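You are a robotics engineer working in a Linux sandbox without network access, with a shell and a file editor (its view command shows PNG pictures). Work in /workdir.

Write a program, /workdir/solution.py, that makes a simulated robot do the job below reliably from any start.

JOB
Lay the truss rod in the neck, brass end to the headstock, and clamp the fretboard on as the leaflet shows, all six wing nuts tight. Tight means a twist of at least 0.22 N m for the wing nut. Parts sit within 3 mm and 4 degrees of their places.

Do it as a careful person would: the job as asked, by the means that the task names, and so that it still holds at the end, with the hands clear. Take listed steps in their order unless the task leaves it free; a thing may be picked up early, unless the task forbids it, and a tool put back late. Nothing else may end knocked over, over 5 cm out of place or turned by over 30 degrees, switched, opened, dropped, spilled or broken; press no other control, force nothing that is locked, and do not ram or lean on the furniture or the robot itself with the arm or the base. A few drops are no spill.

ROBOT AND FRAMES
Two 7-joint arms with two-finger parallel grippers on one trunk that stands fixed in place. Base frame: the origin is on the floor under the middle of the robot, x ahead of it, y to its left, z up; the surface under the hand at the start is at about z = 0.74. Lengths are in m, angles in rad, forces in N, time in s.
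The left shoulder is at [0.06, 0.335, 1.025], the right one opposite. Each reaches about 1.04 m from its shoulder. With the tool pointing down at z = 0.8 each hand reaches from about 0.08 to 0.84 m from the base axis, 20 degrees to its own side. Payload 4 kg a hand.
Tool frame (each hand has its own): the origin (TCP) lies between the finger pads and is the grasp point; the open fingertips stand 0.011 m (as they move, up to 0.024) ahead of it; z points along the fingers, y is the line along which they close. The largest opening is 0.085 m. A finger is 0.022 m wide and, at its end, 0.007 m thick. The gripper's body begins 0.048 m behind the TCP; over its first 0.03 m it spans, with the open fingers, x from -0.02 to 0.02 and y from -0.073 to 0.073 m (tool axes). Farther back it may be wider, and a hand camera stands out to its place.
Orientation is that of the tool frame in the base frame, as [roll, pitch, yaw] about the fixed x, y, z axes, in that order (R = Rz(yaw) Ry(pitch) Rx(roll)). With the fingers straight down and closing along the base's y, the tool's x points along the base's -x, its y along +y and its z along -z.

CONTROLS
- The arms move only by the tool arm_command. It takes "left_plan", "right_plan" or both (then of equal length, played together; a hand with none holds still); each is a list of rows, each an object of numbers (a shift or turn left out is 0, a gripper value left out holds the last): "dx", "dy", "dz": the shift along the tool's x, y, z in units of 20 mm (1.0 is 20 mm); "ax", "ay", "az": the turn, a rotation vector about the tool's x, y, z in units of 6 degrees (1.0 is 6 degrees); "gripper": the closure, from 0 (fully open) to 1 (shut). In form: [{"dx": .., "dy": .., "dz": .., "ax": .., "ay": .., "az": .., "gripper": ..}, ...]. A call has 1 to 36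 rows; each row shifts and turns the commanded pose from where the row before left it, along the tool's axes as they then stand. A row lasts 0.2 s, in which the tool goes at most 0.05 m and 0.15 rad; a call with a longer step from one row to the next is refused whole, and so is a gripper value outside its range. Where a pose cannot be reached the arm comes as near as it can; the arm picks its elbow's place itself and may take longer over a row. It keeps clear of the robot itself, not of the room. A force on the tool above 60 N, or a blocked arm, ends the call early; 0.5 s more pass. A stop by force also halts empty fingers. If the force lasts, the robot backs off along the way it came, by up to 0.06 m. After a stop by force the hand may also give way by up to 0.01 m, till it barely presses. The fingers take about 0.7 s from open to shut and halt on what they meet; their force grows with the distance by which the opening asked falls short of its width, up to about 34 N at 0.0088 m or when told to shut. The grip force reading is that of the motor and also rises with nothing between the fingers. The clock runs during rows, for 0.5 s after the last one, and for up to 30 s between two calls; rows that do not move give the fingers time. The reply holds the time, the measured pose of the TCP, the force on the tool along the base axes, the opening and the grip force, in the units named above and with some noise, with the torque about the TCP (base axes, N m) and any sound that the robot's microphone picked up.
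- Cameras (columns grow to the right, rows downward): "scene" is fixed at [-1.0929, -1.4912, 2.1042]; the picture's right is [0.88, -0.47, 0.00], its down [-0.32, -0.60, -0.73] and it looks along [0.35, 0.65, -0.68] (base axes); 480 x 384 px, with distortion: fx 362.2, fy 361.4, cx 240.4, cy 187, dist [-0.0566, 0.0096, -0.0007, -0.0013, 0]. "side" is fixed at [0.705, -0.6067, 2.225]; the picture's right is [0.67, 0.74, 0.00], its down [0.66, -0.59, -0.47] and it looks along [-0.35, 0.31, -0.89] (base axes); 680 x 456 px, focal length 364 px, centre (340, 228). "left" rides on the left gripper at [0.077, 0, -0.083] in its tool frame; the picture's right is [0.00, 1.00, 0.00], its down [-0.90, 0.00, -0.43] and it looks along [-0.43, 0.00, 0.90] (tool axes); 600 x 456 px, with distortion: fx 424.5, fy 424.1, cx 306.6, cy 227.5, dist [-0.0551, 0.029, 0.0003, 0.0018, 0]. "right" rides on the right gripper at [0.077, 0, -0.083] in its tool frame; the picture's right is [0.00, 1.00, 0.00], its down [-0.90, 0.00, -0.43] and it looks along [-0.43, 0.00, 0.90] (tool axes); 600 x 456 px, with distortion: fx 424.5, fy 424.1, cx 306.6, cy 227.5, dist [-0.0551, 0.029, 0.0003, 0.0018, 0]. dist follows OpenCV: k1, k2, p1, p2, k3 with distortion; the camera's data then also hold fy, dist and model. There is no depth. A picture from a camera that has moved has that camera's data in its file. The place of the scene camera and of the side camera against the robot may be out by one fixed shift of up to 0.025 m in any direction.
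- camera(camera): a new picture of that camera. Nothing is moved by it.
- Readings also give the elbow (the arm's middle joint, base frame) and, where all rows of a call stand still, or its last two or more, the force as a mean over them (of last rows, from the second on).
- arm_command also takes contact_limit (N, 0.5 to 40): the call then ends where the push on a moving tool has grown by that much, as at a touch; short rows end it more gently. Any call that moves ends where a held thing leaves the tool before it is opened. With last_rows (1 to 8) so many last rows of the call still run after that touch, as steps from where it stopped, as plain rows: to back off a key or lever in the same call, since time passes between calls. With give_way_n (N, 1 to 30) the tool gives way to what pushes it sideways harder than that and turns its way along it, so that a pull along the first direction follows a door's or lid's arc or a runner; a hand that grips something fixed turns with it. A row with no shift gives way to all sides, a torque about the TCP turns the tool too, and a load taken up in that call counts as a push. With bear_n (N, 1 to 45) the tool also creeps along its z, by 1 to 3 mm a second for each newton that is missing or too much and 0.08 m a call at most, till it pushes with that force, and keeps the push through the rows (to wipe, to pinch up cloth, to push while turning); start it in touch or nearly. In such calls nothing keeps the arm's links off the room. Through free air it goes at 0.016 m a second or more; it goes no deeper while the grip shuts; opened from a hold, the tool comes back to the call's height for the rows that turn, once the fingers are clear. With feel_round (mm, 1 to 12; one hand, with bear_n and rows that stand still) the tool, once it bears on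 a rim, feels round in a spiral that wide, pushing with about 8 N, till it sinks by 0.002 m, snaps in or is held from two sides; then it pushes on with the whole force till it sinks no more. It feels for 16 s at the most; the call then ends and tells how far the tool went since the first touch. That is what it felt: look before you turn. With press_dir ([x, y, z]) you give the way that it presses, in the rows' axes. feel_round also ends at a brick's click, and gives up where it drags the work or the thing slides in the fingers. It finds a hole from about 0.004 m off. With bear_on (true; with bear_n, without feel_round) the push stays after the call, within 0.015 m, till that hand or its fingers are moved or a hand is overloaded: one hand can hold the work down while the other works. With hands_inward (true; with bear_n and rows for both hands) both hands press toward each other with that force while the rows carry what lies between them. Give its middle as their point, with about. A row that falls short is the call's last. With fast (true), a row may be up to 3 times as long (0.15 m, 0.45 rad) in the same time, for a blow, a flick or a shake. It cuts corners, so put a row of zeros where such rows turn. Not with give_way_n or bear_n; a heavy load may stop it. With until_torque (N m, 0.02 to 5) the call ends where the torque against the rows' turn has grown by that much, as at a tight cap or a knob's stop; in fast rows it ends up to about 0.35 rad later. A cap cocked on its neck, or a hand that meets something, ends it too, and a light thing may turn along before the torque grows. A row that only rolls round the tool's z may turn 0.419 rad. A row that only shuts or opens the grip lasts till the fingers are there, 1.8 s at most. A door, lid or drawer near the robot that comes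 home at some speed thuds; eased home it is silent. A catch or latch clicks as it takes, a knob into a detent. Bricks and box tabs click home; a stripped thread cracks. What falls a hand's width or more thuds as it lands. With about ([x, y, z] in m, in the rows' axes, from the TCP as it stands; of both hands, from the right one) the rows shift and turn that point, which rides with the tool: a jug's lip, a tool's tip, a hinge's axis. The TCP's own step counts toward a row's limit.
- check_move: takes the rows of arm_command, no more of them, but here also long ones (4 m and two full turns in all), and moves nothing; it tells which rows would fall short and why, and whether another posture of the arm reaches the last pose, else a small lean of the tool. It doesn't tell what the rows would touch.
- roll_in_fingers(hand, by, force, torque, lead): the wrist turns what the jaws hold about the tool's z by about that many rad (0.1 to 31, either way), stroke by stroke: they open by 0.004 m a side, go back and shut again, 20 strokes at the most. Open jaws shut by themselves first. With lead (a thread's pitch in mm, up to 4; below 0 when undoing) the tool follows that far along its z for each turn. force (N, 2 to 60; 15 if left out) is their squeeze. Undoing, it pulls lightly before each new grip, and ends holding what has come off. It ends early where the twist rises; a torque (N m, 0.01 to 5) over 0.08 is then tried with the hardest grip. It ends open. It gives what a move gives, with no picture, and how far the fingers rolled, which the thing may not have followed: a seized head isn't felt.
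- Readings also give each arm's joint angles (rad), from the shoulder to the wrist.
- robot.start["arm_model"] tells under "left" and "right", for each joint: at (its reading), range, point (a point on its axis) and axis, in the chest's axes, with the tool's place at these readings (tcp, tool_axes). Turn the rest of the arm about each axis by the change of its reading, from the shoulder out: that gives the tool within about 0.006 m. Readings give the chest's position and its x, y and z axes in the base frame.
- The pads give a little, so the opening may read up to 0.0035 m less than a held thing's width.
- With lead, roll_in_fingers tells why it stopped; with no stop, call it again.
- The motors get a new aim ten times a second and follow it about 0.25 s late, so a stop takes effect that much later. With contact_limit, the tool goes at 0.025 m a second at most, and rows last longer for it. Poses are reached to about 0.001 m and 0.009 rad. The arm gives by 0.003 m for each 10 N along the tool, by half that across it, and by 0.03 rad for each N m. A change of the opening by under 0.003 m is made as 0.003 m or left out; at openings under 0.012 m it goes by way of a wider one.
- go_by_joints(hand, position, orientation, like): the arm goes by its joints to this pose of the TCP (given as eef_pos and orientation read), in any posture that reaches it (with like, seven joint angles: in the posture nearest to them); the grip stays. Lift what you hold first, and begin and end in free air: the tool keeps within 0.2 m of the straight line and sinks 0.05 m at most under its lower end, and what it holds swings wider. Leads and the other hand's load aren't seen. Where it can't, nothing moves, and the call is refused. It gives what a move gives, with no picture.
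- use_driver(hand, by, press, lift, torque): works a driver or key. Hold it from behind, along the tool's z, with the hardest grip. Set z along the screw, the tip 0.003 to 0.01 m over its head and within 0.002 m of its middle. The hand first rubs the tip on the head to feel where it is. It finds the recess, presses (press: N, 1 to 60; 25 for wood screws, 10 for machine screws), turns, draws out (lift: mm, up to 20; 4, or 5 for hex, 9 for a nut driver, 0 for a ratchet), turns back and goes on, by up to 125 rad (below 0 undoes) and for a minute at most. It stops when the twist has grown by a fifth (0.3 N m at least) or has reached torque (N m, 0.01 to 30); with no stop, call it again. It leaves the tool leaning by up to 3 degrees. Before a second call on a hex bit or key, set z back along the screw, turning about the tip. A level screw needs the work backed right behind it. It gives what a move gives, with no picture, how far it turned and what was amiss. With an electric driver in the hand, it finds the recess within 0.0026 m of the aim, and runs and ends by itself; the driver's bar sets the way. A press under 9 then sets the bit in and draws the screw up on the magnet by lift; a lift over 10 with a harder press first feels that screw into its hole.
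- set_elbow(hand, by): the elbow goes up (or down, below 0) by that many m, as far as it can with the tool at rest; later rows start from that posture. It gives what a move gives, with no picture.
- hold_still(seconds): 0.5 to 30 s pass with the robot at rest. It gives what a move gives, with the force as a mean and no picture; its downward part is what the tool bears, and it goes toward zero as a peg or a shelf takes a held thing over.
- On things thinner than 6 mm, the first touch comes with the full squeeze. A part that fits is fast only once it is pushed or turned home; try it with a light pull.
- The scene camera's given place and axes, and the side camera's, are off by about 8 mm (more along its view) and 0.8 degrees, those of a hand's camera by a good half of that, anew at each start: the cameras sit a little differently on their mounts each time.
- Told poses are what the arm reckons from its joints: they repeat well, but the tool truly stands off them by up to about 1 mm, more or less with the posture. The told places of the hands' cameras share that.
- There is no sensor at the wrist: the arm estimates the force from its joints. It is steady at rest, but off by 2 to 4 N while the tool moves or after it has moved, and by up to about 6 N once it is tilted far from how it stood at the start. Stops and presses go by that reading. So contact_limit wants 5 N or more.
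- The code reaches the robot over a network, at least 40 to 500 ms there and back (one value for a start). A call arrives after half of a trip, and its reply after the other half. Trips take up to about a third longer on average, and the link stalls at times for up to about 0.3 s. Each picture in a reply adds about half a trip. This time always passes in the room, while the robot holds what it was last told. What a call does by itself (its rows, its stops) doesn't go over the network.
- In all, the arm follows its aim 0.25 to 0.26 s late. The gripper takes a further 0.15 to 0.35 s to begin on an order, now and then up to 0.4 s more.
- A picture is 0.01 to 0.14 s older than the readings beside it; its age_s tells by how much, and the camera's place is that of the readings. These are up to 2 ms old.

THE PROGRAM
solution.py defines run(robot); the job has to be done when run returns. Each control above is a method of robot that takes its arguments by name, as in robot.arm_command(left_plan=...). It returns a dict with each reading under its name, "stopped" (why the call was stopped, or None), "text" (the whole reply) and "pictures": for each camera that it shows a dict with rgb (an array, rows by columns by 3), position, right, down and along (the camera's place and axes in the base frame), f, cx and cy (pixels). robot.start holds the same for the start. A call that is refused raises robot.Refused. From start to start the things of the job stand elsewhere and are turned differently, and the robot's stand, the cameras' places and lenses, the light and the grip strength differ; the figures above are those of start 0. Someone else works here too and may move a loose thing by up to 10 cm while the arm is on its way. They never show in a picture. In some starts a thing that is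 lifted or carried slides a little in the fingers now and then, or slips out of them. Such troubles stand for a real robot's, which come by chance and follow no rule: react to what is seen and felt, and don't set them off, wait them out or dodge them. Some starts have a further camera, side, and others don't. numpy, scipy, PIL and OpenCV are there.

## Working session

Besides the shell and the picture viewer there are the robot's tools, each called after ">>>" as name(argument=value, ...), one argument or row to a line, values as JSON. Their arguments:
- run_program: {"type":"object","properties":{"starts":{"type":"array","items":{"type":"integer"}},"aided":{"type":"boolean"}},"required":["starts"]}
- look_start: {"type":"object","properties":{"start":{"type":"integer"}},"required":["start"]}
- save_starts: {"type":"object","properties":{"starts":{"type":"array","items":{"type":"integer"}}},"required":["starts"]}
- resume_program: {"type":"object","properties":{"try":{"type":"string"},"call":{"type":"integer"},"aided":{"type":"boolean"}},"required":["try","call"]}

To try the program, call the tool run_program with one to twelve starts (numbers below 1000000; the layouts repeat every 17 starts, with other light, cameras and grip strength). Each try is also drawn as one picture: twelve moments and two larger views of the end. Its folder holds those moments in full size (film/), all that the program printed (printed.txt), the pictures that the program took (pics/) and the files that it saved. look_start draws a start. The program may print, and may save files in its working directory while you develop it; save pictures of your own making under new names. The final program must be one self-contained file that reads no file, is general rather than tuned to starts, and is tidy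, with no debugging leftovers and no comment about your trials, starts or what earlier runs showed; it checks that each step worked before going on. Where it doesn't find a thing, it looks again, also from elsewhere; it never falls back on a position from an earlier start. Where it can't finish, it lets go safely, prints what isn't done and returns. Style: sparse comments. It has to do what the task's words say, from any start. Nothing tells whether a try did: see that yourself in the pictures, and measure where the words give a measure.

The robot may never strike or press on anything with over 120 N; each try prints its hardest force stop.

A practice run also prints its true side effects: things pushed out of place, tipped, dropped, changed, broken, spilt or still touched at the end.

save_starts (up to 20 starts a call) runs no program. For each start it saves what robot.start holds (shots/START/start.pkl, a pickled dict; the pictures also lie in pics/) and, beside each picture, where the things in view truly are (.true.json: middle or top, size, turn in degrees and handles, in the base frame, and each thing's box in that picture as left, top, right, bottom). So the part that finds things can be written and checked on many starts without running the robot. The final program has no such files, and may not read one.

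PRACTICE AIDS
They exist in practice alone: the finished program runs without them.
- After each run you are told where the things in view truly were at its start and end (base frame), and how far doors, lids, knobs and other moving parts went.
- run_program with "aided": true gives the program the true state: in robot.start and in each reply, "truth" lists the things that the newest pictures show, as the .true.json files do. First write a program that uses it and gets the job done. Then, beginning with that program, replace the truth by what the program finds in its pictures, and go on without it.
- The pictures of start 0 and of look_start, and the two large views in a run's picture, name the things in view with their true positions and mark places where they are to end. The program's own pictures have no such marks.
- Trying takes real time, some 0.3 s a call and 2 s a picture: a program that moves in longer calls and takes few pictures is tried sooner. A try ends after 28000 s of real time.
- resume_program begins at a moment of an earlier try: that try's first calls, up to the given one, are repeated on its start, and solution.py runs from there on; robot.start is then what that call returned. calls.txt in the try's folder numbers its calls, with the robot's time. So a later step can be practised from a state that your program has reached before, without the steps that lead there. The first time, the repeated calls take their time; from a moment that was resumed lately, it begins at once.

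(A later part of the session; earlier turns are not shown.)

```bash
cd /workdir; cat src/a_geometry* src/b_views* src/c_parts*
```

```text
"""Lay a truss rod in a guitar neck and clamp the fretboard on. Lengths are in mm, angles in rad."""
import contextlib
import functools
import itertools
from collections import namedtuple

import cv2
import numpy as np
from scipy import ndimage
from scipy.spatial.transform import Rotation

X, Y, Z = np.eye(3)
DEG = np.pi / 180
DOWN = np.diag([-1.0, 1.0, -1.0])


class Trouble(Exception):
    """A step did not work."""


# ---------------------------------------------------------------- geometry

def rot(vector):
    return Rotation.from_rotvec(np.asarray(vector, float)).as_matrix()


def rotvec(matrix):
    return Rotation.from_matrix(matrix[:3, :3]).as_rotvec()


def frame(position=(0, 0, 0), axes=np.eye(3)):
    pose = np.eye(4)
    pose[:3, :3], pose[:3, 3] = axes, position
    return pose


def flat(x, y, z, yaw):
    return frame((x, y, z), rot(Z * yaw))


def inv(pose):
    return frame(-pose[:3, :3].T @ pose[:3, 3], pose[:3, :3].T)


def carry(pose, points):
    return np.asarray(points, float) @ pose[:3, :3].T + pose[:3, 3]


def shifted(pose, shift):
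    return frame(shift) @ pose


def nudged(pose, change):
    """The pose shifted and turned about its own origin, along the axes that it is given in."""
    return frame(pose[:3, 3] + change[:3], rot(change[3:]) @ pose[:3, :3])


def difference(pose, other):
    """The change by which other has to be nudged to become pose."""
    return np.r_[pose[:3, 3] - other[:3, 3], rotvec(pose[:3, :3] @ other[:3, :3].T)]


def heading(pose):
    return np.arctan2(pose[1, 0], pose[0, 0])


def wrap(angle, period=2 * np.pi):
    return (angle + period / 2) % period - period / 2


def norm(vectors):
    return np.linalg.norm(vectors, axis=-1)


def unit(vectors):
    vectors = np.asarray(vectors, float)
    return vectors / np.maximum(norm(vectors), 1e-9)[..., None]


def angle_between(a, b):
    return np.arccos(np.clip(unit(a) @ unit(b), -1, 1))


def swing(a, b):
    """The least rotation that takes direction a to direction b."""
    return rot(unit(np.cross(a, b)) * angle_between(a, b))


class Box:
    def __init__(self, low, high, pose=np.eye(4)):
        low, high = np.minimum(low, high), np.maximum(low, high)
        self.half = (high - low) / 2
        self.pose = pose @ frame((low + high) / 2)

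    def placed(self, pose):
        return Box(-self.half, self.half, pose @ self.pose)

    def distance(self, points):
        gap = np.abs(carry(inv(self.pose), points)) - self.half
        return norm(np.maximum(gap, 0)) + np.minimum(gap.max(-1), 0)

    def grown(self, margin):
        return Box(-self.half - margin, self.half + margin, self.pose)

    def corners(self):
        return carry(self.pose, self.half * list(itertools.product((-1, 1), repeat=3)))

    def surface(self, step):
        ticks = [np.linspace(-h, h, int(2 * h / step) + 2) for h in self.half]
        grid = np.stack(np.meshgrid(*ticks), -1).reshape(-1, 3)
        return carry(self.pose, grid[(np.abs(grid) >= self.half - 1e-6).any(1)])

    def hides(self, eye, points, margin=0.0):
        to_box = inv(self.pose)
        start = carry(to_box, eye)
        way = carry(to_box, points) - start
        way[np.abs(way) < 1e-9] = 1e-9
        a, b = (-self.half - margin - start) / way, (self.half + margin - start) / way
        enter, leave = np.minimum(a, b).max(1), np.maximum(a, b).min(1)
        return (enter < leave) & (enter < 1) & (leave > 0)


class Obstacles:
    def __init__(self, boxes):
        self.boxes = boxes
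        self.poses = np.array([inv(box.pose)[:3] for box in boxes])
        self.halves = np.array([box.half for box in boxes])

    def distances(self, points, chosen=slice(None)):
        local = self.poses[chosen, :, :3] @ points.T + self.poses[chosen, :, 3:]
        gap = np.abs(local) - self.halves[chosen, :, None]
        return np.linalg.norm(np.maximum(gap, 0), axis=1) + np.minimum(gap.max(1), 0)

    def gap(self, clouds, pose, far=25.0):
        """The least distance to point clouds that ride on pose, up to far."""
        for cloud in clouds:
            points = carry(pose, cloud)
            middle = points.mean(0, keepdims=True)
            near = self.distances(middle)[:, 0] < norm(points - middle).max() + far
            far = min(far, self.distances(points, near).min(initial=far))
        return far


def fingertip(opening):
    """How far the fingertips stand ahead of the TCP."""
    return 24 - 0.93 * (57.15 - np.sqrt(57.15 ** 2 - (opening / 2 - 5) ** 2))


def link(a, b, half):
    """A box round a link of the gripper, between two joints given by their y and z."""
    a, b = np.r_[0, a], np.r_[0, b]
    return Box((-half, -6.5, -5), (half, 6.5, norm(b - a) + 5), frame(a, swing(Z, b - a)))


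def finger_boxes(opening):
    """The two pads, then in pairs what lies behind them."""
    tip, side, crank = fingertip(opening), opening / 2, 0.68 - opening / 106
    boxes = [Box((-11, side, tip - 38), (11, side + 7, tip)),
             Box((-8, side + 6, tip - 42), (8, side + 14, tip - 12)),
             Box((-14, side, tip - 56), (14, side + 22, tip - 40)),
             link((13.2, -77.5), (side + 7.5, tip - 44.5), 20),
             link((30.6 + 31.7 * np.cos(crank), 31.7 * np.sin(crank) - 83.5), (side + 25.5, tip - 51), 14)]
    return [box.placed(flat(0, 0, 0, yaw)) for box in boxes for yaw in (0, np.pi)]


HAND_BODY = [Box((-22, -48, -80), (22, 48, -48)), Box((30, -28, -125), (108, 28, -68)),
             Box((-42, -48, -220), (42, 48, -76)), Box((-50, -50, -360), (50, 50, -220))]


@functools.lru_cache(None)
def hand_clouds(opening):
    """Points on the hand, the fingertips first."""
    boxes = finger_boxes(opening)
    return [np.concatenate([box.surface(4) for box in boxes[:4]]),
            np.concatenate([box.grown(1).surface(9) for box in boxes[4:]]),
            *(box.grown(2).surface(12) for box in HAND_BODY)]


# ---------------------------------------------------------------- pictures and edge fitting

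MOUNT = frame((77, 0, -83), Rotation.from_euler("zy", (90, -25.5), degrees=True).as_matrix())

# Colour changes across an edge, in a picture that is balanced so that the bench is (1, 1, 1).
DARKER = np.array([-1, -1, -1]) / 3
LESS_RED = np.array([-1.0, 1, 0])
LESS_BLUE = np.array([1.0, 0, -1])
LESS_YELLOW = np.array([0, -1.0, 1])
ANY = np.zeros(3)


class View:
    """A hand camera's picture. Its place follows the arm's calibration."""

    def __init__(self, arm, picture):
        self.arm, self.opening, self.rgb = arm, arm.opening, picture["rgb"]
        axes = np.array([picture["right"], picture["down"], picture["along"]], float).T
        self.told = frame(np.array(picture["position"]) * 1000 - arm.offset, rot(rotvec(axes))) @ inv(MOUNT)
        self.focal = np.array([picture["f"], picture.get("fy", picture["f"])])
        self.centre = np.array([picture["cx"], picture["cy"]])
        self.lens = np.array(picture.get("dist", np.zeros(5)), float)
        self.size = np.array(self.rgb.shape[1::-1])

    @property
    def tool(self):
        return self.arm.base @ self.told

    @property
    def camera(self):
        return self.tool @ self.arm.mount

    def image(self):
        """The picture against the bench's colour. A clipped channel is taken to be as bright as the next one."""
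        image = self.rgb.astype(np.float32) / self.arm.bench_colour
        for k in (1, 0):
            clipped = (self.rgb[..., k] >= 250) & (self.rgb[..., 2] < 245)
            image[clipped, k] = image[clipped, k:k + 2].max(1)
        return image

    def pixels(self, local):
        k1, k2, p1, p2, k3 = self.lens
        x, y = np.clip(local[..., :2] / np.maximum(local[..., 2:], 1), -2, 2).T
        r2 = x * x + y * y
        gain = 1 + r2 * (k1 + r2 * (k2 + r2 * k3))
        bent = np.array([x * gain + 2 * p1 * x * y + p2 * (r2 + 2 * x * x),
                         y * gain + 2 * p2 * x * y + p1 * (r2 + 2 * y * y)]).T
        return bent * self.focal + self.centre

    def project(self, points):
        return self.pixels(carry(inv(self.camera), points))

    def on_level(self, uv, z):
        """Where the ray through a pixel meets a level plane."""
        ray = np.r_[(uv - self.centre) / self.focal, 1]
        for _ in range(4):
            ray[:2] += (uv - self.pixels(ray * 100)) / self.focal
        ray = self.camera[:3, :3] @ ray
        return self.camera[:3, 3] + ray * (z - self.camera[2, 3]) / ray[2]

    def sees(self, points, blockers=(), border=4, fingers=True):
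        uv = self.project(points)
        free = ((uv > border) & (uv < self.size - 1 - border)).all(-1)
        if fingers:
            blockers = [*blockers, *(box.placed(self.tool) for box in finger_boxes(self.opening))]
        for box in blockers:
            free[free] = ~box.hides(self.camera[:3, 3], points[free], 1.2)
        return free

    def free_mask(self, blockers=()):
        """1 where the picture shows something other than the blockers and the hand's own fingers."""
        mask = np.zeros(self.rgb.shape[:2], np.float32)
        mask[2:-2, 2:-2] = 1
        for box in [*blockers, *(box.placed(self.tool) for box in finger_boxes(self.opening))]:
            local = carry(inv(self.camera), box.grown(2).surface(max(box.half) / 2))
            if (local[:, 2] > 15).any():
                cv2.fillConvexPoly(mask, cv2.convexHull(np.int32(self.pixels(local[local[:, 2] > 15]))), 0)
        return mask


def sample(image, uv):
    uv = uv.astype(np.float32)
    return cv2.remap(image, uv[..., 0], uv[..., 1], cv2.INTER_LINEAR, borderMode=cv2.BORDER_REPLICATE)


# Points on edges: the face's normal, the normal of the face beyond the edge, the colour change
# from the one to the other, and whether the edge counts only where it is an outline.
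Edges = namedtuple("Edges", "point along face beyond colour outline")


def edges_at(points, along, face, beyond, colour, outline):
    columns = [np.broadcast_to(np.asarray(c, float), points.shape) for c in (along, face, beyond, colour)]
    return Edges(points, *columns, np.full(len(points), outline))


def line(a, b, face, beyond, colour, step=6.0, outline=False):
    a, b = np.array(a, float), np.array(b, float)
    count = max(2, int(norm(b - a) / step))
    points = a + (b - a) * ((np.arange(count) + 0.5) / count)[:, None]
    return edges_at(points, unit(b - a), face, beyond, colour, outline)


def ring(centre, radius, colour, hole=False, count=16, face=Z, outline=False):
    angles = np.arange(count) * 2 * np.pi / count
    out = np.c_[np.cos(angles), np.sin(angles), 0 * angles]
    return edges_at(np.add(centre, out * radius), np.cross(Z, out), face, -out if hole else out, colour, outline)


def polygon(corners, z, colour, step=6.0, face=Z, outline=False):
    """The rim of a level face whose corners run anticlockwise."""
    ends = [np.array([x, y, z], float) for x, y in corners]
    return join(*(line(a + unit(b - a) * 2, b - unit(b - a) * 2, face, unit(np.cross(b - a, Z)), colour, step, outline)
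                  for a, b in zip(ends, ends[1:] + ends[:1])))


def rectangle(x0, x1, half):
    return [(x0, -half), (x1, -half), (x1, half), (x0, half)]


def flanks(eye, foot, length, radius, colour, step=2.0):
    """The two outlines of an upright cylinder as seen from eye."""
    way = (eye - foot) * (1, 1, 0)
    cosine = min(radius / max(norm(way), 1e-6), 0.99)
    outs = [unit(way) * cosine + s * np.cross(Z, unit(way)) * np.sqrt(1 - cosine ** 2) for s in (-1, 1)]
    return join(*(line(foot + out * radius, foot + out * radius + Z * length, unit(way), out, colour, step)
                  for out in outs))


def join(*parts):
    return Edges(*(np.concatenate(column) for column in zip(*parts)))


def pick(edges, keep):
    return Edges(*(column[keep] for column in edges))


class Trace:
    """How strongly a picture shows a shape's edges near where a pose puts them. Without a pose the shape is the hand's."""

    def __init__(self, view, shape, pose, reach, blockers=()):
        self.view = view
        placed = view.tool if pose is None else pose
        eye = carry(inv(placed), view.camera[:3, 3])
        edges = shape(eye) if callable(shape) else shape
        sight = unit(eye - edges.point)
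        front, behind = (sight * edges.face).sum(1), (sight * edges.beyond).sum(1)
        keep = np.where(edges.outline, front * behind < 0, front > 0.1)
        keep &= view.sees(carry(placed, edges.point), blockers, fingers=pose is not None)
        edges, front, behind = pick(edges, keep), front[keep], behind[keep]
        self.edges, self.points = edges, edges.point
        if not len(self.points):
            return
        self.uv = view.project(carry(placed, edges.point))
        along = unit(view.project(carry(placed, edges.point + edges.along * 0.1)) - self.uv)
        outward = np.where((front > 0)[:, None], edges.beyond, edges.face)
        out = view.project(carry(placed, edges.point + outward * 0.1)) - self.uv
        self.across = along[:, ::-1] * (1, -1)
        self.across *= np.sign((self.across * out).sum(1))[:, None]
        self.offsets = np.arange(-2 * int(reach + 3), 2 * int(reach + 3) + 1) / 2
        image = view.image
        spots = self.uv[:, None] + self.across[:, None] * self.offsets[:, None]
        profile = sum(sample(image, spots + along[:, None] * k) for k in (-1, 0, 1)) / 3
        slope = 2 * ndimage.gaussian_filter1d(profile, 1.6, axis=1, order=1)
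        signed = (slope * edges.colour[:, None]).sum(2)
        strength = np.where(edges.colour.any(1)[:, None], signed, norm(slope) / 1.7)
        self.strength = np.maximum(strength, 0)
        self.level = ndimage.gaussian_filter1d(profile.mean(2), 4, axis=1) + 0.25
        self.settle(reach)

    def settle(self, reach):
        """Take the clearest edge near each point."""
        s = self.strength
        peak = np.zeros(s.shape, bool)
        peak[:, 2:-2] = (s[:, 2:-2] >= s[:, 1:-3]) & (s[:, 2:-2] > s[:, 3:-1])
        worth = s * peak * np.exp(-0.7 * (self.offsets / reach) ** 2) * (np.abs(self.offsets) <= reach)
        rows, best = np.arange(len(s)), np.clip(worth.argmax(1), 1, s.shape[1] - 2)
        a, b, c = s[rows, best - 1], s[rows, best], s[rows, best + 1]
        self.found = self.offsets[best] + np.clip(0.25 * (c - a) / np.maximum(2 * b - a - c, 1e-9), -0.25, 0.25)
        self.weight = np.clip((b / self.level[rows, best] - 0.008) / 0.03, 0, 1) * (worth.max(1) > 0)

    def travel(self, pose):
        """How far across their edges the points move in the picture if the shape has this pose."""
        uv = self.view.project(carry(self.view.tool if pose is None else pose, self.points))
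        return ((uv - self.uv) * self.across).sum(1)

    def misses(self, pose):
        return self.travel(pose) - self.found

    def agreement(self, pose, within=1.2):
        return (np.abs(self.misses(pose)) < within) * np.minimum(2 * self.weight, 1)


def traces(views, shape, pose, reach, blockers=()):
    made = (Trace(view, shape, pose, reach, blockers) for view in views)
    return [trace for trace in made if len(trace.points)]


def solve(misses, weights, spread, scale, start=None, rounds=4):
    """Robust least squares for parameters that are expected within spread of zero."""
    spread = np.asarray(spread, float)
    x = np.zeros(len(spread)) if start is None else start / np.maximum(spread, 1e-12)
    for _ in range(rounds):
        r = misses(x * spread)
        slopes = np.array([(misses((x + 1e-3 * e) * spread) - r) / 1e-3 if s else 0 * r
                           for e, s in zip(np.eye(len(x)), spread)]).T
        step = np.zeros(len(x))
        for _ in range(4):
            w = 0.5 * weights / (1 + ((r + slopes @ step) / scale) ** 2)
            step = np.linalg.solve(slopes.T @ (w[:, None] * slopes) + np.eye(len(x)), -slopes.T @ (w * r) - x)
        x += step
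    return x * spread


def moved(pose, change, about):
    """The pose shifted along and turned round the axes of about."""
    return about @ frame(change[:3], rot(change[3:])) @ inv(about) @ pose


def search(views, shape, pose, span, blockers=(), about=None):
    """The best pose on a grid of shifts and turns; span gives their extent along and round the axes of about."""
    about = pose if about is None else about
    found = traces(views, shape, pose, 4, blockers)
    if not found:
        return pose
    pixel = min(norm(view.camera[:3, 3] - pose[:3, 3]) for view in views) / views[0].focal[0]
    points = carry(inv(about) @ pose, np.concatenate([trace.points for trace in found]))
    levers = np.r_[1, 1, 1, [norm(np.cross(axis, points)).max() + 1 for axis in (X, Y, Z)]]
    moves, extent = np.diag(1 / levers)[np.nonzero(span)], (span * levers)[np.nonzero(span)]
    step = max(1.5 * pixel, extent.max() / 10)
    grid = np.array(list(itertools.product(*(np.arange(-(e // step), e // step + 1) * step for e in extent))))
    score = np.zeros(len(grid))
    for trace in traces(views, shape, pose, min(norm(extent) / pixel + 2, 70), blockers):
        slopes = np.array([trace.travel(moved(pose, move, about)) for move in moves])
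        seen = np.minimum(trace.strength / trace.level / 0.06, 1)
        seen = ndimage.gaussian_filter1d(ndimage.maximum_filter1d(seen, 1 + 2 * int(step / pixel), axis=1), 1.5, axis=1)
        index = np.clip(np.round(2 * (grid @ slopes - trace.offsets[0])), 0, seen.shape[1] - 1).astype(int)
        score += seen[np.arange(len(seen)), index].sum(1)
    return moved(pose, grid[np.argmax(score * (1 - 0.02 * norm(grid) / extent.max()))] @ moves, about)


def refine(views, shape, pose, spread, blockers=(), reaches=(5, 3, 2), about=None):
    """Fit a pose to the edges; spread is along and round the axes of about. Returns it with the edges' agreement."""
    about = pose if about is None else about
    change, found = np.zeros(6), []
    for reach in reaches:
        found = traces(views, shape, moved(pose, change, about), reach, blockers)
        if not found:
            return pose, 0.0
        change = solve(lambda c: np.concatenate([t.misses(moved(pose, c, about)) for t in found]),
                       np.concatenate([t.weight for t in found]), spread, reach / 4, change, 2)
    pose = moved(pose, change, about)
    return pose, agreement(found, pose)


def best(fits, margin=0.0):
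    """The fit that agrees best. A later one has to be better by the margin."""
    return functools.reduce(lambda kept, fit: fit if fit[1] > kept[1] + margin else kept, fits)


def agreement(found, pose):
    """The share of the edges in view that agree, of those that run along the part or of the others if that is less."""
    agree = np.concatenate([t.agreement(pose) for t in found])
    along = np.concatenate([np.abs(t.edges.along[:, 0]) > 0.8 for t in found])
    return min(agree.sum() / max(len(agree), 20), *((agree[kind].sum() + 2) / (kind.sum() + 2) for kind in (along, ~along)))


# ---------------------------------------------------------------- the parts
# A part's frame lies in the middle of its top face, with x along it (toward the headstock) and z up.

NECK_TOP = 47.5
PIN_HOLES = np.array([(-195.0, 12, 0), (195, -12, 0)])
CHANNEL = (-203.6, 222.8, 3.6)
PIN_TOP, BAR_TOP, STUD_TOP = 19.5, 42.0, 53.5
PITCH, LEAD_IN = 1.25, 3.6
STUDS = np.array([(x, y, STUD_TOP) for x in (-150, 0, 150) for y in (47, -47)], float)
TAPER = [(-235, -28.3), (235, -21), (235, 21), (-235, 28.3)]

NECK = join(polygon(rectangle(*CHANNEL)[::-1], 0, DARKER, 5),
            *(line((x, -2.2, 0), (x, 2.2, 0), Z, X * s, DARKER, 1) for x, s in ((CHANNEL[0], 1), (CHANNEL[1], -1))),
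            *(ring(hole, 2.8, DARKER, hole=True, count=24) for hole in PIN_HOLES),
            pick(*(lambda e: (e, e.point[:, 0] < 234))(polygon(TAPER, 0, LESS_RED, 8, outline=True))))

FINGERS = join(*(part for s in (-1, 1) for part in (
    line((11, s * 43.9, -24), (11, s * 43.9, 4), X, -s * Y, DARKER, 2),
    line((11, s * 49, -24), (11, s * 49, -3), X, s * Y, DARKER, 2),
    line((11, s * 44.8, -26.4), (11, s * 48.2, -26.4), X, -Z, DARKER, 0.7),
    line((10, s * 43.5, 8.7), (10, s * 48, 8.7), X, Z, -DARKER, 0.7),
    line((-5, s * 42.5, 10.8), (5, s * 42.5, 10.8), -s * Y, Z, -DARKER, 1.5),
    line((-11, s * 42.5, -18), (-11, s * 42.5, 4), -s * Y, -X, -DARKER, 2))))

JIG_BOXES = [Box((-256, -66, -NECK_TOP), (426, 66, -22)), Box((-235, -28, -22), (0, 28, 0)),
             Box((0, -24.6, -22), (235, 24.6, 0)), Box((235, -39, -22), (417, 39, 0))]
STUD_BOXES = [Box(stud - (4, 4, 76), stud + (4, 4, 0)) for stud in STUDS]
LEAFLET_BOXES = [Box((-216, -130, 0), (216, 3, 305), frame(axes=rot(X * 30 * DEG))), Box((-216, -195, 0), (216, -100, 100))]
REST_BOXES = [Box((-152, -35, -23), (152, 35, -14)), *(Box((x - 7, -33, -14), (x + 7, 33, -6)) for x in (-130, 130))]


def block(corners, height, colour, step):
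    """The outline of a prism."""
    return join(polygon(corners, 0, colour, step, outline=True), polygon(corners, -height, colour, step, -Z, True))


def rod_edges(eye):
    across = unit((eye + Z * 4.5) * (0, 1, 1))
    parts = []
    for out in (np.cross(X, across), np.cross(across, X)):
        rim = np.sign(out) * (0, 1, 2.5) + out * 2 - Z * 4.5
        parts.append(line(rim - X * 196, rim + X * 186, across, out, LESS_BLUE, 5))
    ends = ((-212.3, ANY, False), (-199.8, LESS_BLUE, False), (190.3, LESS_BLUE, False), (212.3, LESS_YELLOW, True))
    return join(*parts, *(line((x, -1.6, 0), (x, 1.6, 0), Z, X * np.sign(x), colour, 0.5, outline)
                          for x, colour, outline in ends))


def pin_edges(eye):
    ends = ((0, Z), (-30, -Z))
    return join(flanks(eye, -Z * 28.5, 27, 2.5, LESS_YELLOW, 1.0),
                *(ring(Z * z - face * depth, radius, LESS_YELLOW, face=face, outline=True)
                  for z, face in ends for depth, radius in ((0, 1.8), (1, 2.5))))


DOTS = [(x, 0) for x in (149.7, 89.6, 36.1, -11.6, -125.5, -155.6, -182.2)] + [(-73.5, 10), (-73.5, -10)]
FRETBOARD_EDGES = join(block(TAPER, 6, ANY, 12), *(ring((x, y, 0), 3.1, DARKER) for x, y in DOTS),
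                       *(ring(hole, 2.9, ANY, hole=True) for hole in PIN_HOLES))
CAUL_EDGES = join(polygon(rectangle(-220, 220, 25), 0, DARKER),
                  *(ring(hole, 3.2, DARKER, hole=True, count=24) for hole in PIN_HOLES))
BAR_EDGES = join(block(rectangle(-62, 62, 12.4), 11.5, LESS_RED, 3),
                 *(ring((x, 0, 0), 4.85, DARKER, hole=True, count=24) for x in (-47, 47)))
BOARD_EDGES = join(block(rectangle(-85, 85, 70), 9, LESS_RED, 6),
                   polygon([(-45, -60), (45, -60), (45, -36), (-45, -36)], 12, DARKER, 3))
BOARD_PINS = np.array([(-28.0, -48, 32), (28, -48, 32)])

# The wing nut's frame lies in the middle of its underside, with x along the wings.
WING = np.array([(8.5, 2.4), (11.5, 3.4), (19.3, 12.3), (19.3, 17.8), (16.3, 20.7), (12.6, 20.3), (6.6, 10)])
WING_HALF, HUB, BORE, HUB_TOP = 1.6, 8.3, 4.15, 10.0
HUB_FACES = ((0, -Z), (HUB_TOP, Z))
NUT_EDGES = join(
    *(line((s * a[0], t * WING_HALF, a[1]), (s * b[0], t * WING_HALF, b[1]), t * Y,
           unit((s * (b - a)[1], 0, (a - b)[0])), ANY, 1.5)
      for a, b in zip(WING, WING[1:]) for s in (-1, 1) for t in (-1, 1)),
    *(ring(Z * z, radius, ANY, radius == BORE, 32, face) for z, face in HUB_FACES for radius in (BORE, HUB)),
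    *(edges_at(e.point, e.along, e.beyond, e.face, ANY, True)
      for e in (ring(Z * z, HUB, ANY, False, 32, face) for z, face in HUB_FACES)))


def nut_surface(step=1.6):
    """Evenly spread points on a wing nut, and their normals."""
    spots = []
    for a, b in itertools.product(np.arange(-19.6, 21, step), repeat=2):
        if BORE < np.hypot(a, b) < HUB:
            spots += [(a, b, z, *face) for z, face in HUB_FACES]
        if cv2.pointPolygonTest(np.float32(WING), (abs(a), b), False) > 0 and (abs(a) > HUB or b > HUB_TOP):
            spots += [(a, s * WING_HALF, b, *(s * Y)) for s in (-1, 1)]
    for angle, z in itertools.product(np.arange(0, 2 * np.pi, step / HUB), np.arange(step / 2, HUB_TOP, step)):
        out = rot(Z * angle) @ X
        spots.append((*(out * HUB + Z * z), *out))
    for (a, b), s, y in itertools.product(zip(WING, WING[1:]), (-1, 1), (-step / 2, step / 2)):
        out = unit(b - a)[::-1] * (1, -1)
        spots += [(s * x, y, z, s * out[0], 0, out[1]) for x, z in np.linspace(a, b, round(norm(b - a) / step) + 1)[1:]]
    return np.hsplit(np.array(spots, np.float32), 2)


NUT_POINTS, NUT_NORMALS = nut_surface()

# Where the jaws may take a part: the line along which they close, how far below it the fingertips may reach,
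# by how many degrees the hand may be turned against that line, for the jaws to pull the part straight,
# how steep the line may be, whether the fingertips have to graze the bench,
# by how much less than the width the jaws may stand open on it, and how far the fingers may be set off sideways.
Pinch = namedtuple("Pinch", "point axis width depths cost skews slope grazes play shifts", defaults=(0, (0,), 0.6, False, 5, (0,)))


def both_ways(degrees):
    return np.unique([degrees, np.negative(degrees)]) * DEG


class Part:
    def __init__(self, name, edges, boxes, pinches=(), leans=(0,), rolls=(0,), spare=12.0, cloud=None, proof=0.45):
        self.name, self.edges, self.boxes, self.pinches, self.spare = name, edges, boxes, pinches, spare
        self.proof = proof  # the share of its edges that must agree with a picture
        self.leans, self.rolls = both_ways(leans), both_ways(rolls)
        self.cloud = np.concatenate([box.surface(5) for box in boxes]) if cloud is None else cloud
        self.long = np.ptp(self.cloud[:, 0]) > 300

    def apart(self, pose, other):
        return norm(carry(pose, self.cloud) - carry(other, self.cloud)).max()


ROD = Part("truss rod", rod_edges, [Box((-212.5, -3, -9), (212.5, 3, 0))],
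           [*(Pinch((x, 0, -4), Y, 6, (3.2, 2.3), abs(x) / 40) for x in (0, -15, 15)),
            *(Pinch((x, 0, -2), Y, 6, (2.3,), 2 + abs(x) / 40) for x in (-80, -40, 0, 40, 80))], (0, 10), (0, 4, 8, 12), proof=0.7)
FRETBOARD = Part("fretboard", FRETBOARD_EDGES, [Box((-235, -27, -6), (0, 27, 0)), Box((0, -23.5, -6), (235, 23.5, 0))],
                 [Pinch((x, 0, -2), Y, 49.3 - 0.031 * x, (10, 7, 3), abs(x + 25) / 40) for x in (-25, 22)], (0, 10, 20), spare=10)
CAUL = Part("caul", CAUL_EDGES, [Box((-220, -25, -24), (220, 25, 0))],
            [Pinch((x, 0, -10), Y, 50, (12, 6)) for x in (-22, 22)], (0, 10, 20, 30), spare=10)
BAR = Part("clamp bar", BAR_EDGES, [Box((-62, -12.5, -12), (62, 12.5, 0))],
           [Pinch((x, 0, -3), Y, 25, (7.3, 6.3, 5), abs(x) / 40, (0, 15, 30, 45, 55)) for x in (0, -18, 18)], range(0, 51, 10), (0, 5))
PIN = Part("pin", pin_edges, [Box((-2.5, -2.5, -30), (2.5, 2.5, 0))],
           [*(Pinch((0, 0, -5), rot(Z * a * DEG) @ Y, 5, (10,)) for a in range(0, 180, 15)),
            *(Pinch((0, 0, z), Y, 5, (1.3,), grazes=True) for z in (-4, -26))], range(0, 49, 8))
PIN_FLIP = frame(-Z * 30, rot(Y * np.pi))
BOARD = Part("nut board", BOARD_EDGES, [Box((-85, -70, -9), (85, 70, 0)), Box((-45, -60, 0), (45, -36, 12)),
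                                        *(Box((x - 3, y - 3, 0), (x + 3, y + 3, 12)) for x in (-57.5, 0, 57.5) for y in (2, 46))])
BY_HUB = Pinch((0, 0, 7), Y, 17, (5.5, 4.5), 0, (0, 12))
BY_TIPS = [Pinch((0, 0, 13.5), X, 39, (7.2, 5, 3), slope=0.18),
           *(Pinch((0, 0, 13), rot(Z * roll * DEG) @ X, 37.5, (7.1, 6.6), 0.3, slope=0.17, grazes=True) for roll in (-20, 20))]
BY_ENDS = Pinch((0, 0, 10), Z, 18, (7.2, 5, 3), 0, (0, 12), play=10.5)
NUT = Part("wing nut", NUT_EDGES, [Box((-7.5, -7.5, 0), (7.5, 7.5, 10)), Box((-19.5, -1.6, 9), (19.5, 1.6, 21)), Box((-14, -1.6, 3), (14, 1.6, 9))],
           [BY_HUB, *BY_TIPS, BY_ENDS], (0, 10, 20, 30, 36, 45, 54), (0, 8), cloud=NUT_POINTS[::3])


class Thing:
    def __init__(self, part, pose, vague=False):
        self.part, self.pose, self.vague, self.fitted = part, pose, vague, False

    @property
    def boxes(self):
        if self.vague:
            return [Box((-21, -21, -11), (21, 21, 15), frame(self.middle))]
        return [box.placed(self.pose) for box in self.part.boxes]

    @property
    def middle(self):
        return carry(self.pose, self.part.cloud.mean(0))
```

```bash
cd /workdir; cat src/d_find* src/e_arm*
```

```text
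# ---------------------------------------------------------------- finding things

class Tints:
    """Colours as logarithms against the bench's."""

    def __init__(self, image):
        r, g, b = np.moveaxis(np.log(image + 0.015), -1, 0)
        self.red, self.yellow, self.light = r - g, g - b, g


class Map(Tints):
    """Views laid flat on a level plane."""

    def __init__(self, views, z, blockers=(), area=None, step=2.0):
        self.step = step
        self.points = np.stack(np.meshgrid(np.arange(200, 1020, step), np.arange(-800, 800, step), z, indexing="ij"), -1)[:, :, 0]
        shape = self.points.shape[:2]
        image, best = np.ones((*shape, 3), np.float32), np.zeros(shape)
        for view in views:
            uv = view.project(self.points.reshape(-1, 3)).reshape(*shape, 2)
            eye = view.camera[:3, 3]
            worth = (sample(view.free_mask(blockers), uv) > 0.99) * (eye[2] - z) / norm(self.points - eye) ** 3
            blur = 0.4 * step * view.focal[0] / (eye[2] - z)
            image[worth > best] = sample(cv2.GaussianBlur(view.image, (0, 0), blur), uv)[worth > best]
            best = np.maximum(best, worth)
        super().__init__(image)
        self.seen = best > 0
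        if area is not None:
            self.seen &= above(area, self.points)

    def match(self, likeness, outline, yaws, count=1, band=8.0):
        """The best places for an outline that is like that inside and unlike it in a band around, with their scores."""
        like = (likeness(self) * self.seen).astype(np.float32)
        half = int((norm(np.array(outline)).max() + band) / self.step) + 2

        def corners(yaw, middle):
            return [np.int32((np.array(outline) @ rot(Z * yaw)[:2, :2].T / self.step + middle)[:, ::-1] * 16)]

        def best_at(yaw):
            inside = cv2.fillPoly(np.zeros((2 * half + 1,) * 2, np.uint8), corners(yaw, half), 1, shift=4)
            around = (cv2.distanceTransform(1 - inside, cv2.DIST_L2, 3) <= band / self.step) - inside
            kernel = np.float32(inside / inside.sum() - 0.5 * around / around.sum())
            score = cv2.filter2D(like, -1, kernel, borderType=cv2.BORDER_CONSTANT)
            return float(score.max()), yaw, np.unravel_index(score.argmax(), score.shape)

        found = []
        for _ in range(count):
            score, yaw, cell = max(map(best_at, yaws))
            found.append((flat(*self.points[cell], yaw), score))
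            cv2.fillPoly(like, corners(yaw, cell), 0, shift=4)
        return found


def above(box, points):
    return box.distance(points * (1, 1, 0) + Z * box.pose[2, 3]) < 0


def bench_colour(views, bench):
    """The commonest colour in front of the robot."""
    points = np.array([(x, y, bench) for x in range(300, 900, 10) for y in range(-400, 400, 10)], float)
    colours = np.log(1.0 + np.concatenate([sample(v.rgb, v.project(points[v.sees(points)])[None])[0] for v in views]))
    spots = np.c_[np.diff(colours) / 0.04, colours[:, 1] / 0.15]
    near = norm(spots[::20, None] - spots) < 1
    return np.exp(colours[near[near.sum(1).argmax()]].mean(0)).astype(np.float32)


def ramp(values, none, full):
    return np.clip((values - none) / (full - none), 0, 1)


def neck_like(m):
    return ramp(m.red, 0.1, 0.18) * ramp(m.red, 0.5, 0.4) * ramp(m.light, -0.85, -0.6) * ramp(m.yellow, -0.02, 0.04)


def bench_like(m):
    return ramp(np.abs(m.red), 0.1, 0.06) * ramp(np.abs(m.yellow), 0.14, 0.08) * ramp(m.light, -0.6, -0.45)


def paper_like(m):
    return ramp(m.yellow, -0.06, -0.14) * ramp(m.light, -0.5, -0.2)


def rod_like(m):
    return ramp(m.yellow, -0.15, -0.45) * ramp(m.red, -0.05, -0.25)


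def fretboard_like(m):
    return ramp(m.light, -0.5, -0.75) * ramp(m.red, 0.05, 0.12) * ramp(m.red, 0.5, 0.4) * ramp(m.yellow, 0.08, 0.02)


def caul_like(m):
    around = cv2.GaussianBlur(np.clip(m.light, -0.3, 0.3), (0, 0), 40 / m.step)
    return bench_like(m) * ramp(m.light - around, -0.1, 0.2)


def board_like(m):
    return ramp(m.red, 0.05, 0.11) * ramp(m.red, 0.3, 0.25) * ramp(m.light, -0.15, -0.3) * ramp(m.yellow, -0.08, -0.03)


def bar_like(m):
    return ramp(m.red, 0.4, 0.6)


def steel_like(m):
    return ramp(m.yellow, -0.07, -0.17) * ramp(m.red, -0.35, -0.25) * ramp(m.red, 0.1, 0.0)


def brass_like(m):
    return ramp(m.yellow, 0.35, 0.55) * ramp(m.red, 0.5, 0.4)


def find_bench(views, z):
    """The bench's top as a box."""
    m = Map(views, z, step=4.0)
    labels, _ = ndimage.label(ndimage.binary_opening((bench_like(m) > 0.5) & m.seen, iterations=2))
    points = m.points[labels == np.bincount(labels.ravel())[1:].argmax() + 1]
    return Box(points.min(0) - Z * 100, points.max(0))


def find_jig(views, z):
    m = Map(views, z + NECK_TOP)
    side = [(-235, 28), (235, 21), (273, 38), (387, 38), (417, 12)]
    body = side + [(x, -y) for x, y in side[::-1]]
    pose, score = m.match(neck_like, body, np.pi / 2 + np.arange(-12, 12.1, 1.5) * DEG)[0]
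    return pose if score > 0.3 else None


def find_leaflet(views, bench):
    """The pose of the leaflet's lower edge."""
    m = Map(views, bench.corners()[-1, 2], area=bench)
    pose, score = m.match(paper_like, rectangle(-210, 210, 10), np.pi / 2 + np.arange(-30, 31) * DEG)[0]
    return pose @ frame((0, 11, 0)) if score > 0.5 else None


def find_patches(views, likeness, z, areas, blockers, bench):
    """Where patches of some colour and of an area in that range lie on the bench, the best seen first."""
    found = []
    for view in views:
        free = view.free_mask(blockers)
        like = likeness(Tints(cv2.GaussianBlur(view.image, (0, 0), 0.8))) * free > 0.5
        _, _, stats, middles = cv2.connectedComponentsWithStats(np.uint8(ndimage.binary_closing(like)))
        for (left, top, wide, high, pixels), uv in zip(stats[1:], middles[1:]):
            point = view.on_level(uv, z)
            way = view.camera[:3, 3] - point
            scale = norm(way) / view.focal[0]
            if areas[0] < pixels * scale ** 2 < areas[1] and max(wide, high) * scale < 75 and above(bench.grown(-6), point):
                whole = free[max(top - 2, 0):top + high + 2, max(left - 2, 0):left + wide + 2].all()
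                found.append((norm(way) / unit(way)[2] ** 2 * (1 if whole else 3), point))
    points = []
    for _, point in sorted(found, key=lambda item: item[0]):
        if all(norm(point - other) > 20 for other in points):
            points.append(point)
    return points


def nut_maps(view, blockers):
    """+1 where a view shows bare steel and -1 where not, and twice the direction of its edges as cosine and sine."""
    image = cv2.GaussianBlur(view.image, (0, 0), 0.8)
    down, right = np.gradient(np.log(image + 0.15), axis=(0, 1))
    strength = (down ** 2 + right ** 2).mean(2) + 0.012 ** 2
    steel = (2 * steel_like(Tints(image)) - 1) * view.free_mask(blockers)
    return np.dstack([steel, (down ** 2 - right ** 2).mean(2) / strength, -2 * (down * right).mean(2) / strength])


def nut_scores(view, maps, places, axes):
    """How well nut poses explain a picture's steel and edges. Faces that mirror the bench do not look like steel."""
    sight = np.einsum("ni,nij->nj", unit(view.camera[:3, 3] - places), axes).astype(np.float32)
    middle, edges = places.mean(0), NUT_EDGES
    slopes = np.float32(axes.transpose(0, 2, 1) @ (view.project(middle + np.eye(3)) - view.project(middle - np.eye(3))) / 2)
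    origins, normals = np.float32(view.project(places)[:, None]), NUT_NORMALS[::3]
    facing = sight @ normals.T
    upward = 2 * facing * (axes[:, 2] @ normals.T) - (sight * axes[:, 2]).sum(1)[:, None]
    steel = sample(maps[..., 0], origins + NUT_POINTS[::3] @ slopes) * np.maximum(facing, 0) * ramp(upward, -0.25, 0.15)
    front, behind = sight @ edges.face.T, sight @ edges.beyond.T
    u, v = np.moveaxis(np.float32(edges.along) @ slopes, -1, 0)
    cosine, sine = np.moveaxis(sample(maps[..., 1:], origins + np.float32(edges.point) @ slopes), -1, 0)
    along = (cosine * (u * u - v * v) + sine * 2 * u * v) / (u * u + v * v + 1)
    return steel.sum(1) + (along * np.where(edges.outline, front * behind < 0, front > 0.1)).sum(1)


# The ways in which a nut rests, as roll and tilt in degrees.
NUT_LIES = [[(0, 90), (-20, 90), (20, 90)], [(0, 0), (0, 180)], [(0, 120), (0, 120), (0, 145), (0, 70)]]


def search_nut(views, maps, point, floors, lies, chance):
    """Search a wing nut's poses about a point, beginning with those lies. Returns the best."""
    count = 6000
    angles = np.c_[chance.choice(lies, count) + chance.normal(size=(count, 2)) * 3, chance.uniform(0, 360, count)]
    turns = Rotation.from_euler("zxz", angles, degrees=True)
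    middles = point + chance.normal(size=(count, 3)) * 3.5
    middles[:, 2] = chance.choice(floors, count) - (turns.as_matrix()[:, 2] @ (NUT.cloud - Z * 10).T).min(1)
    for generation in range(14):
        width, axes = 0.75 ** generation, turns.as_matrix()
        places = middles - 10 * axes[:, :, 2]
        scores = sum(nut_scores(view, cv2.GaussianBlur(seen, (0, 0), 0.7 + 2.3 * width), places, axes) for view, seen in zip(views, maps))
        lowest = places[:, 2] + (axes[:, 2] @ NUT.cloud.T).min(1)
        order = np.argsort(2 * np.maximum(np.abs(lowest[:, None] - floors).min(1) - 1, 0) - scores / len(views))
        pose = frame(places[order[0]], axes[order[0]])
        parents = np.repeat(order[:max(10, int(150 * width))], 10 if generation < 5 else 20)
        steps = chance.normal(size=(len(parents), 6)) * width * (np.diff(parents, prepend=-1) == 0)[:, None]
        turns, middles = Rotation.from_rotvec(0.2 * steps[:, 3:]) * turns[parents], middles[parents] + 2 * steps[:, :3]
    return pose


def afloat(pose, floors):
    """How far a nut is above or below the nearest of the heights on which it may rest."""
    return min(carry(pose, NUT_POINTS)[:, 2].min() - 0.2 - floors, key=abs)


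def rested(pose, floors, within):
    """A nut's pose with the errors taken out that it can't have if it stands or lies on something level."""
    axes, axis = pose[:3, :3], pose[:3, 2]
    for target in (Z, -Z, axis * (1, 1, 0)):
        if angle_between(axis, target) < within:
            axes = swing(axis, target) @ axes
    pose = frame(carry(pose, Z * 12) - 12 * axes[:, 2], axes)
    return shifted(pose, -Z * 0.7 * afloat(pose, floors)) if abs(afloat(pose, floors)) < 3 else pose


def fit_nut(views, point, floors, blockers=()):
    """The pose of a wing nut near a point, and the agreement of its edges."""
    fits, chance, maps = [], np.random.default_rng(0), [nut_maps(view, blockers) for view in views]
    for _ in range(2):
        for lies in NUT_LIES:
            found = search_nut(views, maps, point, floors, lies, chance)
            for start in (found, rested(found, floors, 25 * DEG)):
                pose, share = refine(views, NUT_EDGES, start, (1, 1, 1, 0.1, 0.1, 0.1), reaches=(4, 3, 2))
                fits.append((pose, share - 0.05 * max(abs(afloat(pose, floors)) - 1.5, 0)))
        pose, share = best(fits)
        if share > 0.72:
            break
    score = np.mean([nut_scores(view, seen, pose[None, :3, 3], pose[None, :3, :3]) for view, seen in zip(views, maps)])
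    return rested(pose, floors, 8 * DEG), share * ramp(score, 30, 50)


def fit_lying_pin(views, point, floors, blockers):
    fits = []
    for floor, yaw in itertools.product(floors, range(0, 180, 20)):
        middle = flat(*point[:2], floor + 2.5, yaw * DEG)
        start = search(views, PIN.edges, middle @ frame(X * 15, rot(Y * np.pi / 2)), (8, 8, 0, 0, 0, 0.2), blockers, middle)
        middle[:3, 3] = carry(start, -Z * 15)
        fits.append(refine(views, PIN.edges, start, (1, 1, 0.3, 0, 0.01, 0.1), blockers, about=middle))
    return best(fits)


# For each flat part: how many there are, its colour, its outline, and the heights at which its top may lie.
LOOKS = [(BOARD, 1, board_like, rectangle(-85, 85, 70), (9,)),
         (ROD, 1, rod_like, rectangle(-196, 196, 3.5), (9, 30, 52)),
         (FRETBOARD, 1, fretboard_like, TAPER, (23, 6, 40, 60)),
         (CAUL, 1, caul_like, rectangle(-220, 220, 25), (24, 50, 82)),
         (BAR, 3, bar_like, rectangle(-62, 62, 12.5), (12, 36, 60, 95))]


def either_way(pose):
    return pose, pose @ flat(0, 0, 0, np.pi)


def fit_flat(views, part, pose, along, across, turn, blockers=()):
    pose = search(views, part.edges, pose, (along, across, 0, 0, 0, turn), blockers)
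    if part.long:
        pose = search(views, part.edges, pose, (25, 0, 0, 0, 0, 0), blockers)
    return refine(views, part.edges, pose, (3, 3, 0.7, 0.002, 0.0007, 0.03), blockers)


def fit_askew(views, part, pose, blockers=()):
    """Fit a part that may have come to lie on something else."""
    fits, lever = [fit_flat(views, part, pose, 8, 8, 2 * DEG, blockers)], norm(part.cloud).max()
    for rise, tip in itertools.product((-10, 0, 10), (-12, 0, 12)):
        start = search(views, part.edges, pose @ frame(Z * rise, rot(Y * tip / lever)), (8, 8, 0, 0, 0, 6 / lever), blockers)
        if part.long:
            start = search(views, part.edges, start, (25, 0, 0, 0, 0, 0), blockers)
        found, share = refine(views, part.edges, start, (3, 3, 5, 0.03, 6 / lever, 3 / lever), blockers, (8, 5, 3, 2))
        fits.append((found, share - 0.08))
    return best(fits)


def find_flat(views, maps, part, likeness, outline, yaw, count):
    """Poses of flat parts. They mostly lie along the jig, and level at the first map's height."""
    found, span = [], (10, 6, (1.5 if part.long else 4) * DEG)
    sweeps = ([np.arange(-10, 11)] if part.long else []) + [np.arange(-90, 90, 1.5 if part.long else 4)]
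    for (rank, level), turns in ((item, turns) for item in enumerate(maps) for turns in sweeps):
        for start, score in level.match(likeness, outline, yaw + turns * DEG, count + 1):
            if score < 0.25 or any(norm(start[:2, 3] - other[:2, 3]) < 18 for other in found):
                continue
            pose, share = best(fit_flat(views, part, way, *span) for way in either_way(start))
            if share < part.proof and rank:
                pose, share = best(fit_askew(views, part, way) for way in either_way(start))
            if share > max(part.proof, 0.5) and all(norm(pose[:2, 3] - other[:2, 3]) > 15 for other in found):
                found.append(pose)
            if len(found) == count:
                return found
    return found


# ---------------------------------------------------------------- the arms

UPPER_ARM, FOREARM, WRIST = 420.8, 314.3, 309.5
OPEN = 85.0
PLAIN_POSTURE = [0, 0.15, 0, 1.9, 0, 0.25, 0]


def hand_axes(camera_side, lean=0.0, toward=None):
    """Fingers down with the camera on the side of that heading, then leaning toward a heading (the same if left out)."""
    toward = camera_side if toward is None else toward
    return rot(np.array([np.sin(toward), -np.cos(toward), 0]) * lean) @ rot(Z * (camera_side + np.pi)) @ DOWN


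def lean_of(pose):
    return angle_between(pose[:3, 2], -Z)


def straightened(pose):
    return frame(pose[:3, 3], swing(pose[:3, 2], -Z) @ pose[:3, :3])


class Arm:
    def __init__(self, cell, name):
        self.cell, self.name = cell, name
        self.side = 1 if name == "left" else -1
        self.shoulder = np.array([60.0, 335 * self.side, 1025])
        self.base, self.mount = np.eye(4), MOUNT
        self.bench_colour = np.float32([165, 146, 117])
        self.offset = np.array(cell.readings["pictures"][name]["position"]) * 1000 - (self.told @ MOUNT)[:3, 3]
        self.told_aim, self.moves = self.told, 0
        self.load, self.in_hand, self.origin = None, None, None
        self.asked = None

    def reading(self, what):
        return np.array(self.cell.readings[f"{self.name}_{what}"], float)

    @property
    def told(self):
        return frame(self.reading("eef_pos") * 1000, Rotation.from_euler("xyz", self.reading("orientation")).as_matrix())

    @property
    def tool(self):
        return self.base @ self.told

    @property
    def aim(self):
        return self.base @ self.told_aim

    @property
    def opening(self):
        return float(self.reading("width")) * 1000

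    @property
    def torque(self):
        return self.reading("ft_torque")[2]

    @property
    def boxes(self):
        return [box.placed(self.tool) for box in finger_boxes(self.opening) + HAND_BODY]

    @property
    def contorted(self):
        """Whether shoulder or wrist has swung round into a posture in which it soon meets its stop."""
        joints = self.reading("joint angles")
        return np.abs(joints[0:5:2]).max() > 2 or joints[5] < -0.6

    def clouds(self, opening):
        """Points on the hand and on what it holds."""
        return hand_clouds(round(opening)) + ([carry(self.in_hand, self.load.part.cloud)] if self.load else [])

    def bearing(self, point):
        return np.arctan2(*(point - self.shoulder)[1::-1])

    def level_heading(self, pose):
        return heading(straightened(pose))

    def twist(self, pose):
        """About where the last joint stands in this pose."""
        return wrap(-self.side * (self.level_heading(pose) - self.bearing(pose[:3, 3] - WRIST * pose[:3, 2])))

    def stretch(self, pose):
        return norm(pose[:3, 3] - WRIST * pose[:3, 2] - self.shoulder)

    def reaches(self, pose, slack=0.0):
        """With a slack of 1 right up to the joints' ends."""
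        wrist = pose[:3, 3] - WRIST * pose[:3, 2]
        span = norm(wrist - self.shoulder)
        if not 290 - 30 * slack < span < 724 + 9 * slack or wrist[0] < 190 - 50 * slack or wrist[2] < 850 - 20 * slack:
            return False
        if abs(self.twist(pose)) > 2.75 + 0.4 * slack:
            return False
        along = unit(wrist - self.shoulder)
        part = (UPPER_ARM ** 2 - FOREARM ** 2 + span ** 2) / (2 * span)
        elbow = self.shoulder + along * part + unit(Z - along * along[2]) * np.sqrt(max(UPPER_ARM ** 2 - part ** 2, 0))
        # Where the upper arm stands upright, the shoulder may swing round.
        forward = (elbow - self.shoulder) @ unit(along * (1, 1, 0))
        return forward > 70 - 50 * slack and angle_between(wrist - elbow, pose[:3, 2]) < 1.9 + 0.12 * slack

    def raised(self, pose, z):
        """The pose at that height or above, drawn in or out as far as the arm's reach demands."""
        pose = shifted(pose, Z * max(0, z - pose[2, 3]))
        inward = unit((self.shoulder - pose[:3, 3] + WRIST * pose[:3, 2]) * (1, 1, 0))
        options = [shifted(pose, inward * far) for far in sorted(range(-100, 200, 10), key=abs)]
        return next((option for option in options if self.reaches(option, 0.6)), pose)

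    def strain(self, pose):
        stretch = self.stretch(pose)
        return 0.06 * self.twist(pose) ** 2 + max(stretch - 680, 0) / 100 + max(400 - stretch, 0) / 200 + stretch / 2000

    def rows(self, poses):
        steps = [inv(before) @ pose for before, pose in zip([self.aim, *poses], poses)]
        return [dict(zip(("dx", "dy", "dz", "ax", "ay", "az"), np.r_[step[:3, 3] / 20, rotvec(step) / (6 * DEG)].tolist()))
                for step in steps]

    def can_follow(self, poses):
        some = poses[::-int(np.ceil(len(poses) / 36))][::-1]
        self.cell.call("check_move", **{f"{self.name}_plan": self.rows(some)})
        return "short" not in self.cell.readings["text"]

    def play(self, poses, opening=None, **options):
        """Send poses as rows. Returns why the motion ended early, or None."""
        for first in range(0, len(poses), 36):
            some = poses[first:first + 36]
            rows = self.rows(some)
            for row, asked in zip(rows, np.broadcast_to(opening, len(poses))[first:]):
                if asked is not None and asked != self.asked:
                    self.asked, row["gripper"] = asked, float(1 - asked / OPEN)
            stopped = self.cell.call("arm_command", **{f"{self.name}_plan": rows}, **options)
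            self.told_aim = inv(self.base) @ some[-1]
            if self.load:
                self.load.pose = self.tool @ self.in_hand
            lag = difference(self.told, self.told_aim)
            if not stopped and "bear_n" not in options and (norm(lag[:3]) > 8 or norm(lag[3:]) > 4 * DEG):
                stopped = "the arm fell short"
            if stopped or "bear_n" in options:
                self.told_aim, self.moves, self.asked = self.told, 0, None
            if stopped and self.load and "left the tool" in stopped:
                name, self.load = self.load.part.name, None
                raise Trouble(f"the {name} slipped out of the fingers")
            if stopped:
                return stopped
        return None

    def line(self, start, goal, step=40.0, turn=0.13):
        """Poses along a straight, eased way. The hand turns the way round that its last joint allows."""
        twist = self.twist(start)
        if np.array_equal(start, self.aim):
            joint = self.reading("joint angles")[6]
            twist = joint + wrap(twist - joint) if abs(twist) > 2.4 else twist
        bearings = [self.bearing(pose[:3, 3] - WRIST * pose[:3, 2]) for pose in (start, goal)]
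        first = self.level_heading(start)
        spin = wrap(bearings[1] - bearings[0]) - self.side * (self.twist(goal) - twist)
        leans = [rotvec(swing(-Z, pose[:3, 2])) for pose in (start, goal)]
        rows = max(norm(goal[:3, 3] - start[:3, 3]) / step, (abs(spin) + norm(leans[1] - leans[0])) / turn)
        pace = np.ones(max(int(np.ceil(rows)), 1))
        pace = np.r_[0.5, pace, 0.5] if rows > 1.5 else pace
        return [frame(start[:3, 3] + (goal[:3, 3] - start[:3, 3]) * s,
                      rot(leans[0] + (leans[1] - leans[0]) * s) @ hand_axes(first + spin * s))
                for s in np.cumsum(pace) / pace.sum()]

    def route(self, goals, **pace):
        poses = [self.aim]
        for goal in goals:
            poses += self.line(poses[-1], goal, **pace)
        return poses[1:]

    def move(self, *goals, opening=None, **pace):
        """Through free air."""
        stopped = self.play(self.route(goals, **pace), opening)
        if stopped:
            raise Trouble(f"the {self.name} hand was stopped on its way: {stopped}")
        self.moves += 1
        self.told_aim = nudged(self.told_aim, difference(self.told, self.told_aim) / min(self.moves + 1, 7))

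    def take_posture(self, pose, joints):
        told = inv(self.base) @ pose
        self.cell.call("go_by_joints", hand=self.name, position=(told[:3, 3] / 1000).tolist(),
                       orientation=Rotation.from_matrix(told[:3, :3]).as_euler("xyz").tolist(), like=joints)
        self.told_aim, self.moves = self.told, 0

    def square_up(self, goal):
        """The motors turn the hand in steps: try aims near the goal till one leaves it true about the vertical."""
        for k in range(8):
            if abs(difference(self.tool, goal)[5]) < 0.1 * DEG:
                break
            self.play([nudged(goal, np.r_[0, 0, 0, np.cos(2.4 * k), np.sin(2.4 * k), 0.5 * np.cos(1.5 * k)] * 0.35 * DEG)] * 2)

    def slide(self, shifts, **options):
        """Through these shifts from where the tool is aimed."""
        return self.play([shifted(self.aim, shift) for shift in shifts], **options)

    def turning(self, angle, pace=0.39, centre=None):
        """Poses that turn the hand clockwise, as seen from above, about its own z or a parallel line through centre."""
        count, pivot = int(np.ceil(abs(angle) / pace)), frame(self.aim[:3, 3] if centre is None else centre, self.aim[:3, :3])
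        return [pivot @ flat(0, 0, 0, angle * (k + 1) / count) @ inv(pivot) @ self.aim for k in range(count)]

    def jaws(self, opening):
        self.play([self.aim] * 2, opening)

    def feel(self, way, limit=6.0, step=1.0):
        """Go that way until something is touched. Returns how far the tool went."""
        start, count = self.tool[:3, 3], int(np.ceil(norm(way) / step))
        self.slide([way * (k + 1) / count for k in range(count)], contact_limit=limit)
        return (self.tool[:3, 3] - start) @ unit(way)

    def feel_round(self, width, force=8.0):
        """Bear down and feel for a hole. Returns how far the tool sank."""
        start = self.tool[2, 3]
        self.play([self.aim] * 2, bear_n=force, feel_round=width, press_dir=(-self.aim[2, :3]).tolist())
        return start - self.tool[2, 3]

    def look(self):
        return View(self, self.cell.picture(self.name))

    def view_poses(self, target, distance, twists, slants):
        """Poses in reach from which the camera looks at target; a slant of 0 is straight down."""
        target = np.asarray(target, float)
        for slant, twist in itertools.product(slants, twists):
            axes = hand_axes(self.bearing(target) - self.side * twist, 25.5 * DEG - slant)
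            pose = frame(target - axes @ (MOUNT[:3, 3] + MOUNT[:3, 2] * distance), axes)
            if self.reaches(pose):
                yield pose
```

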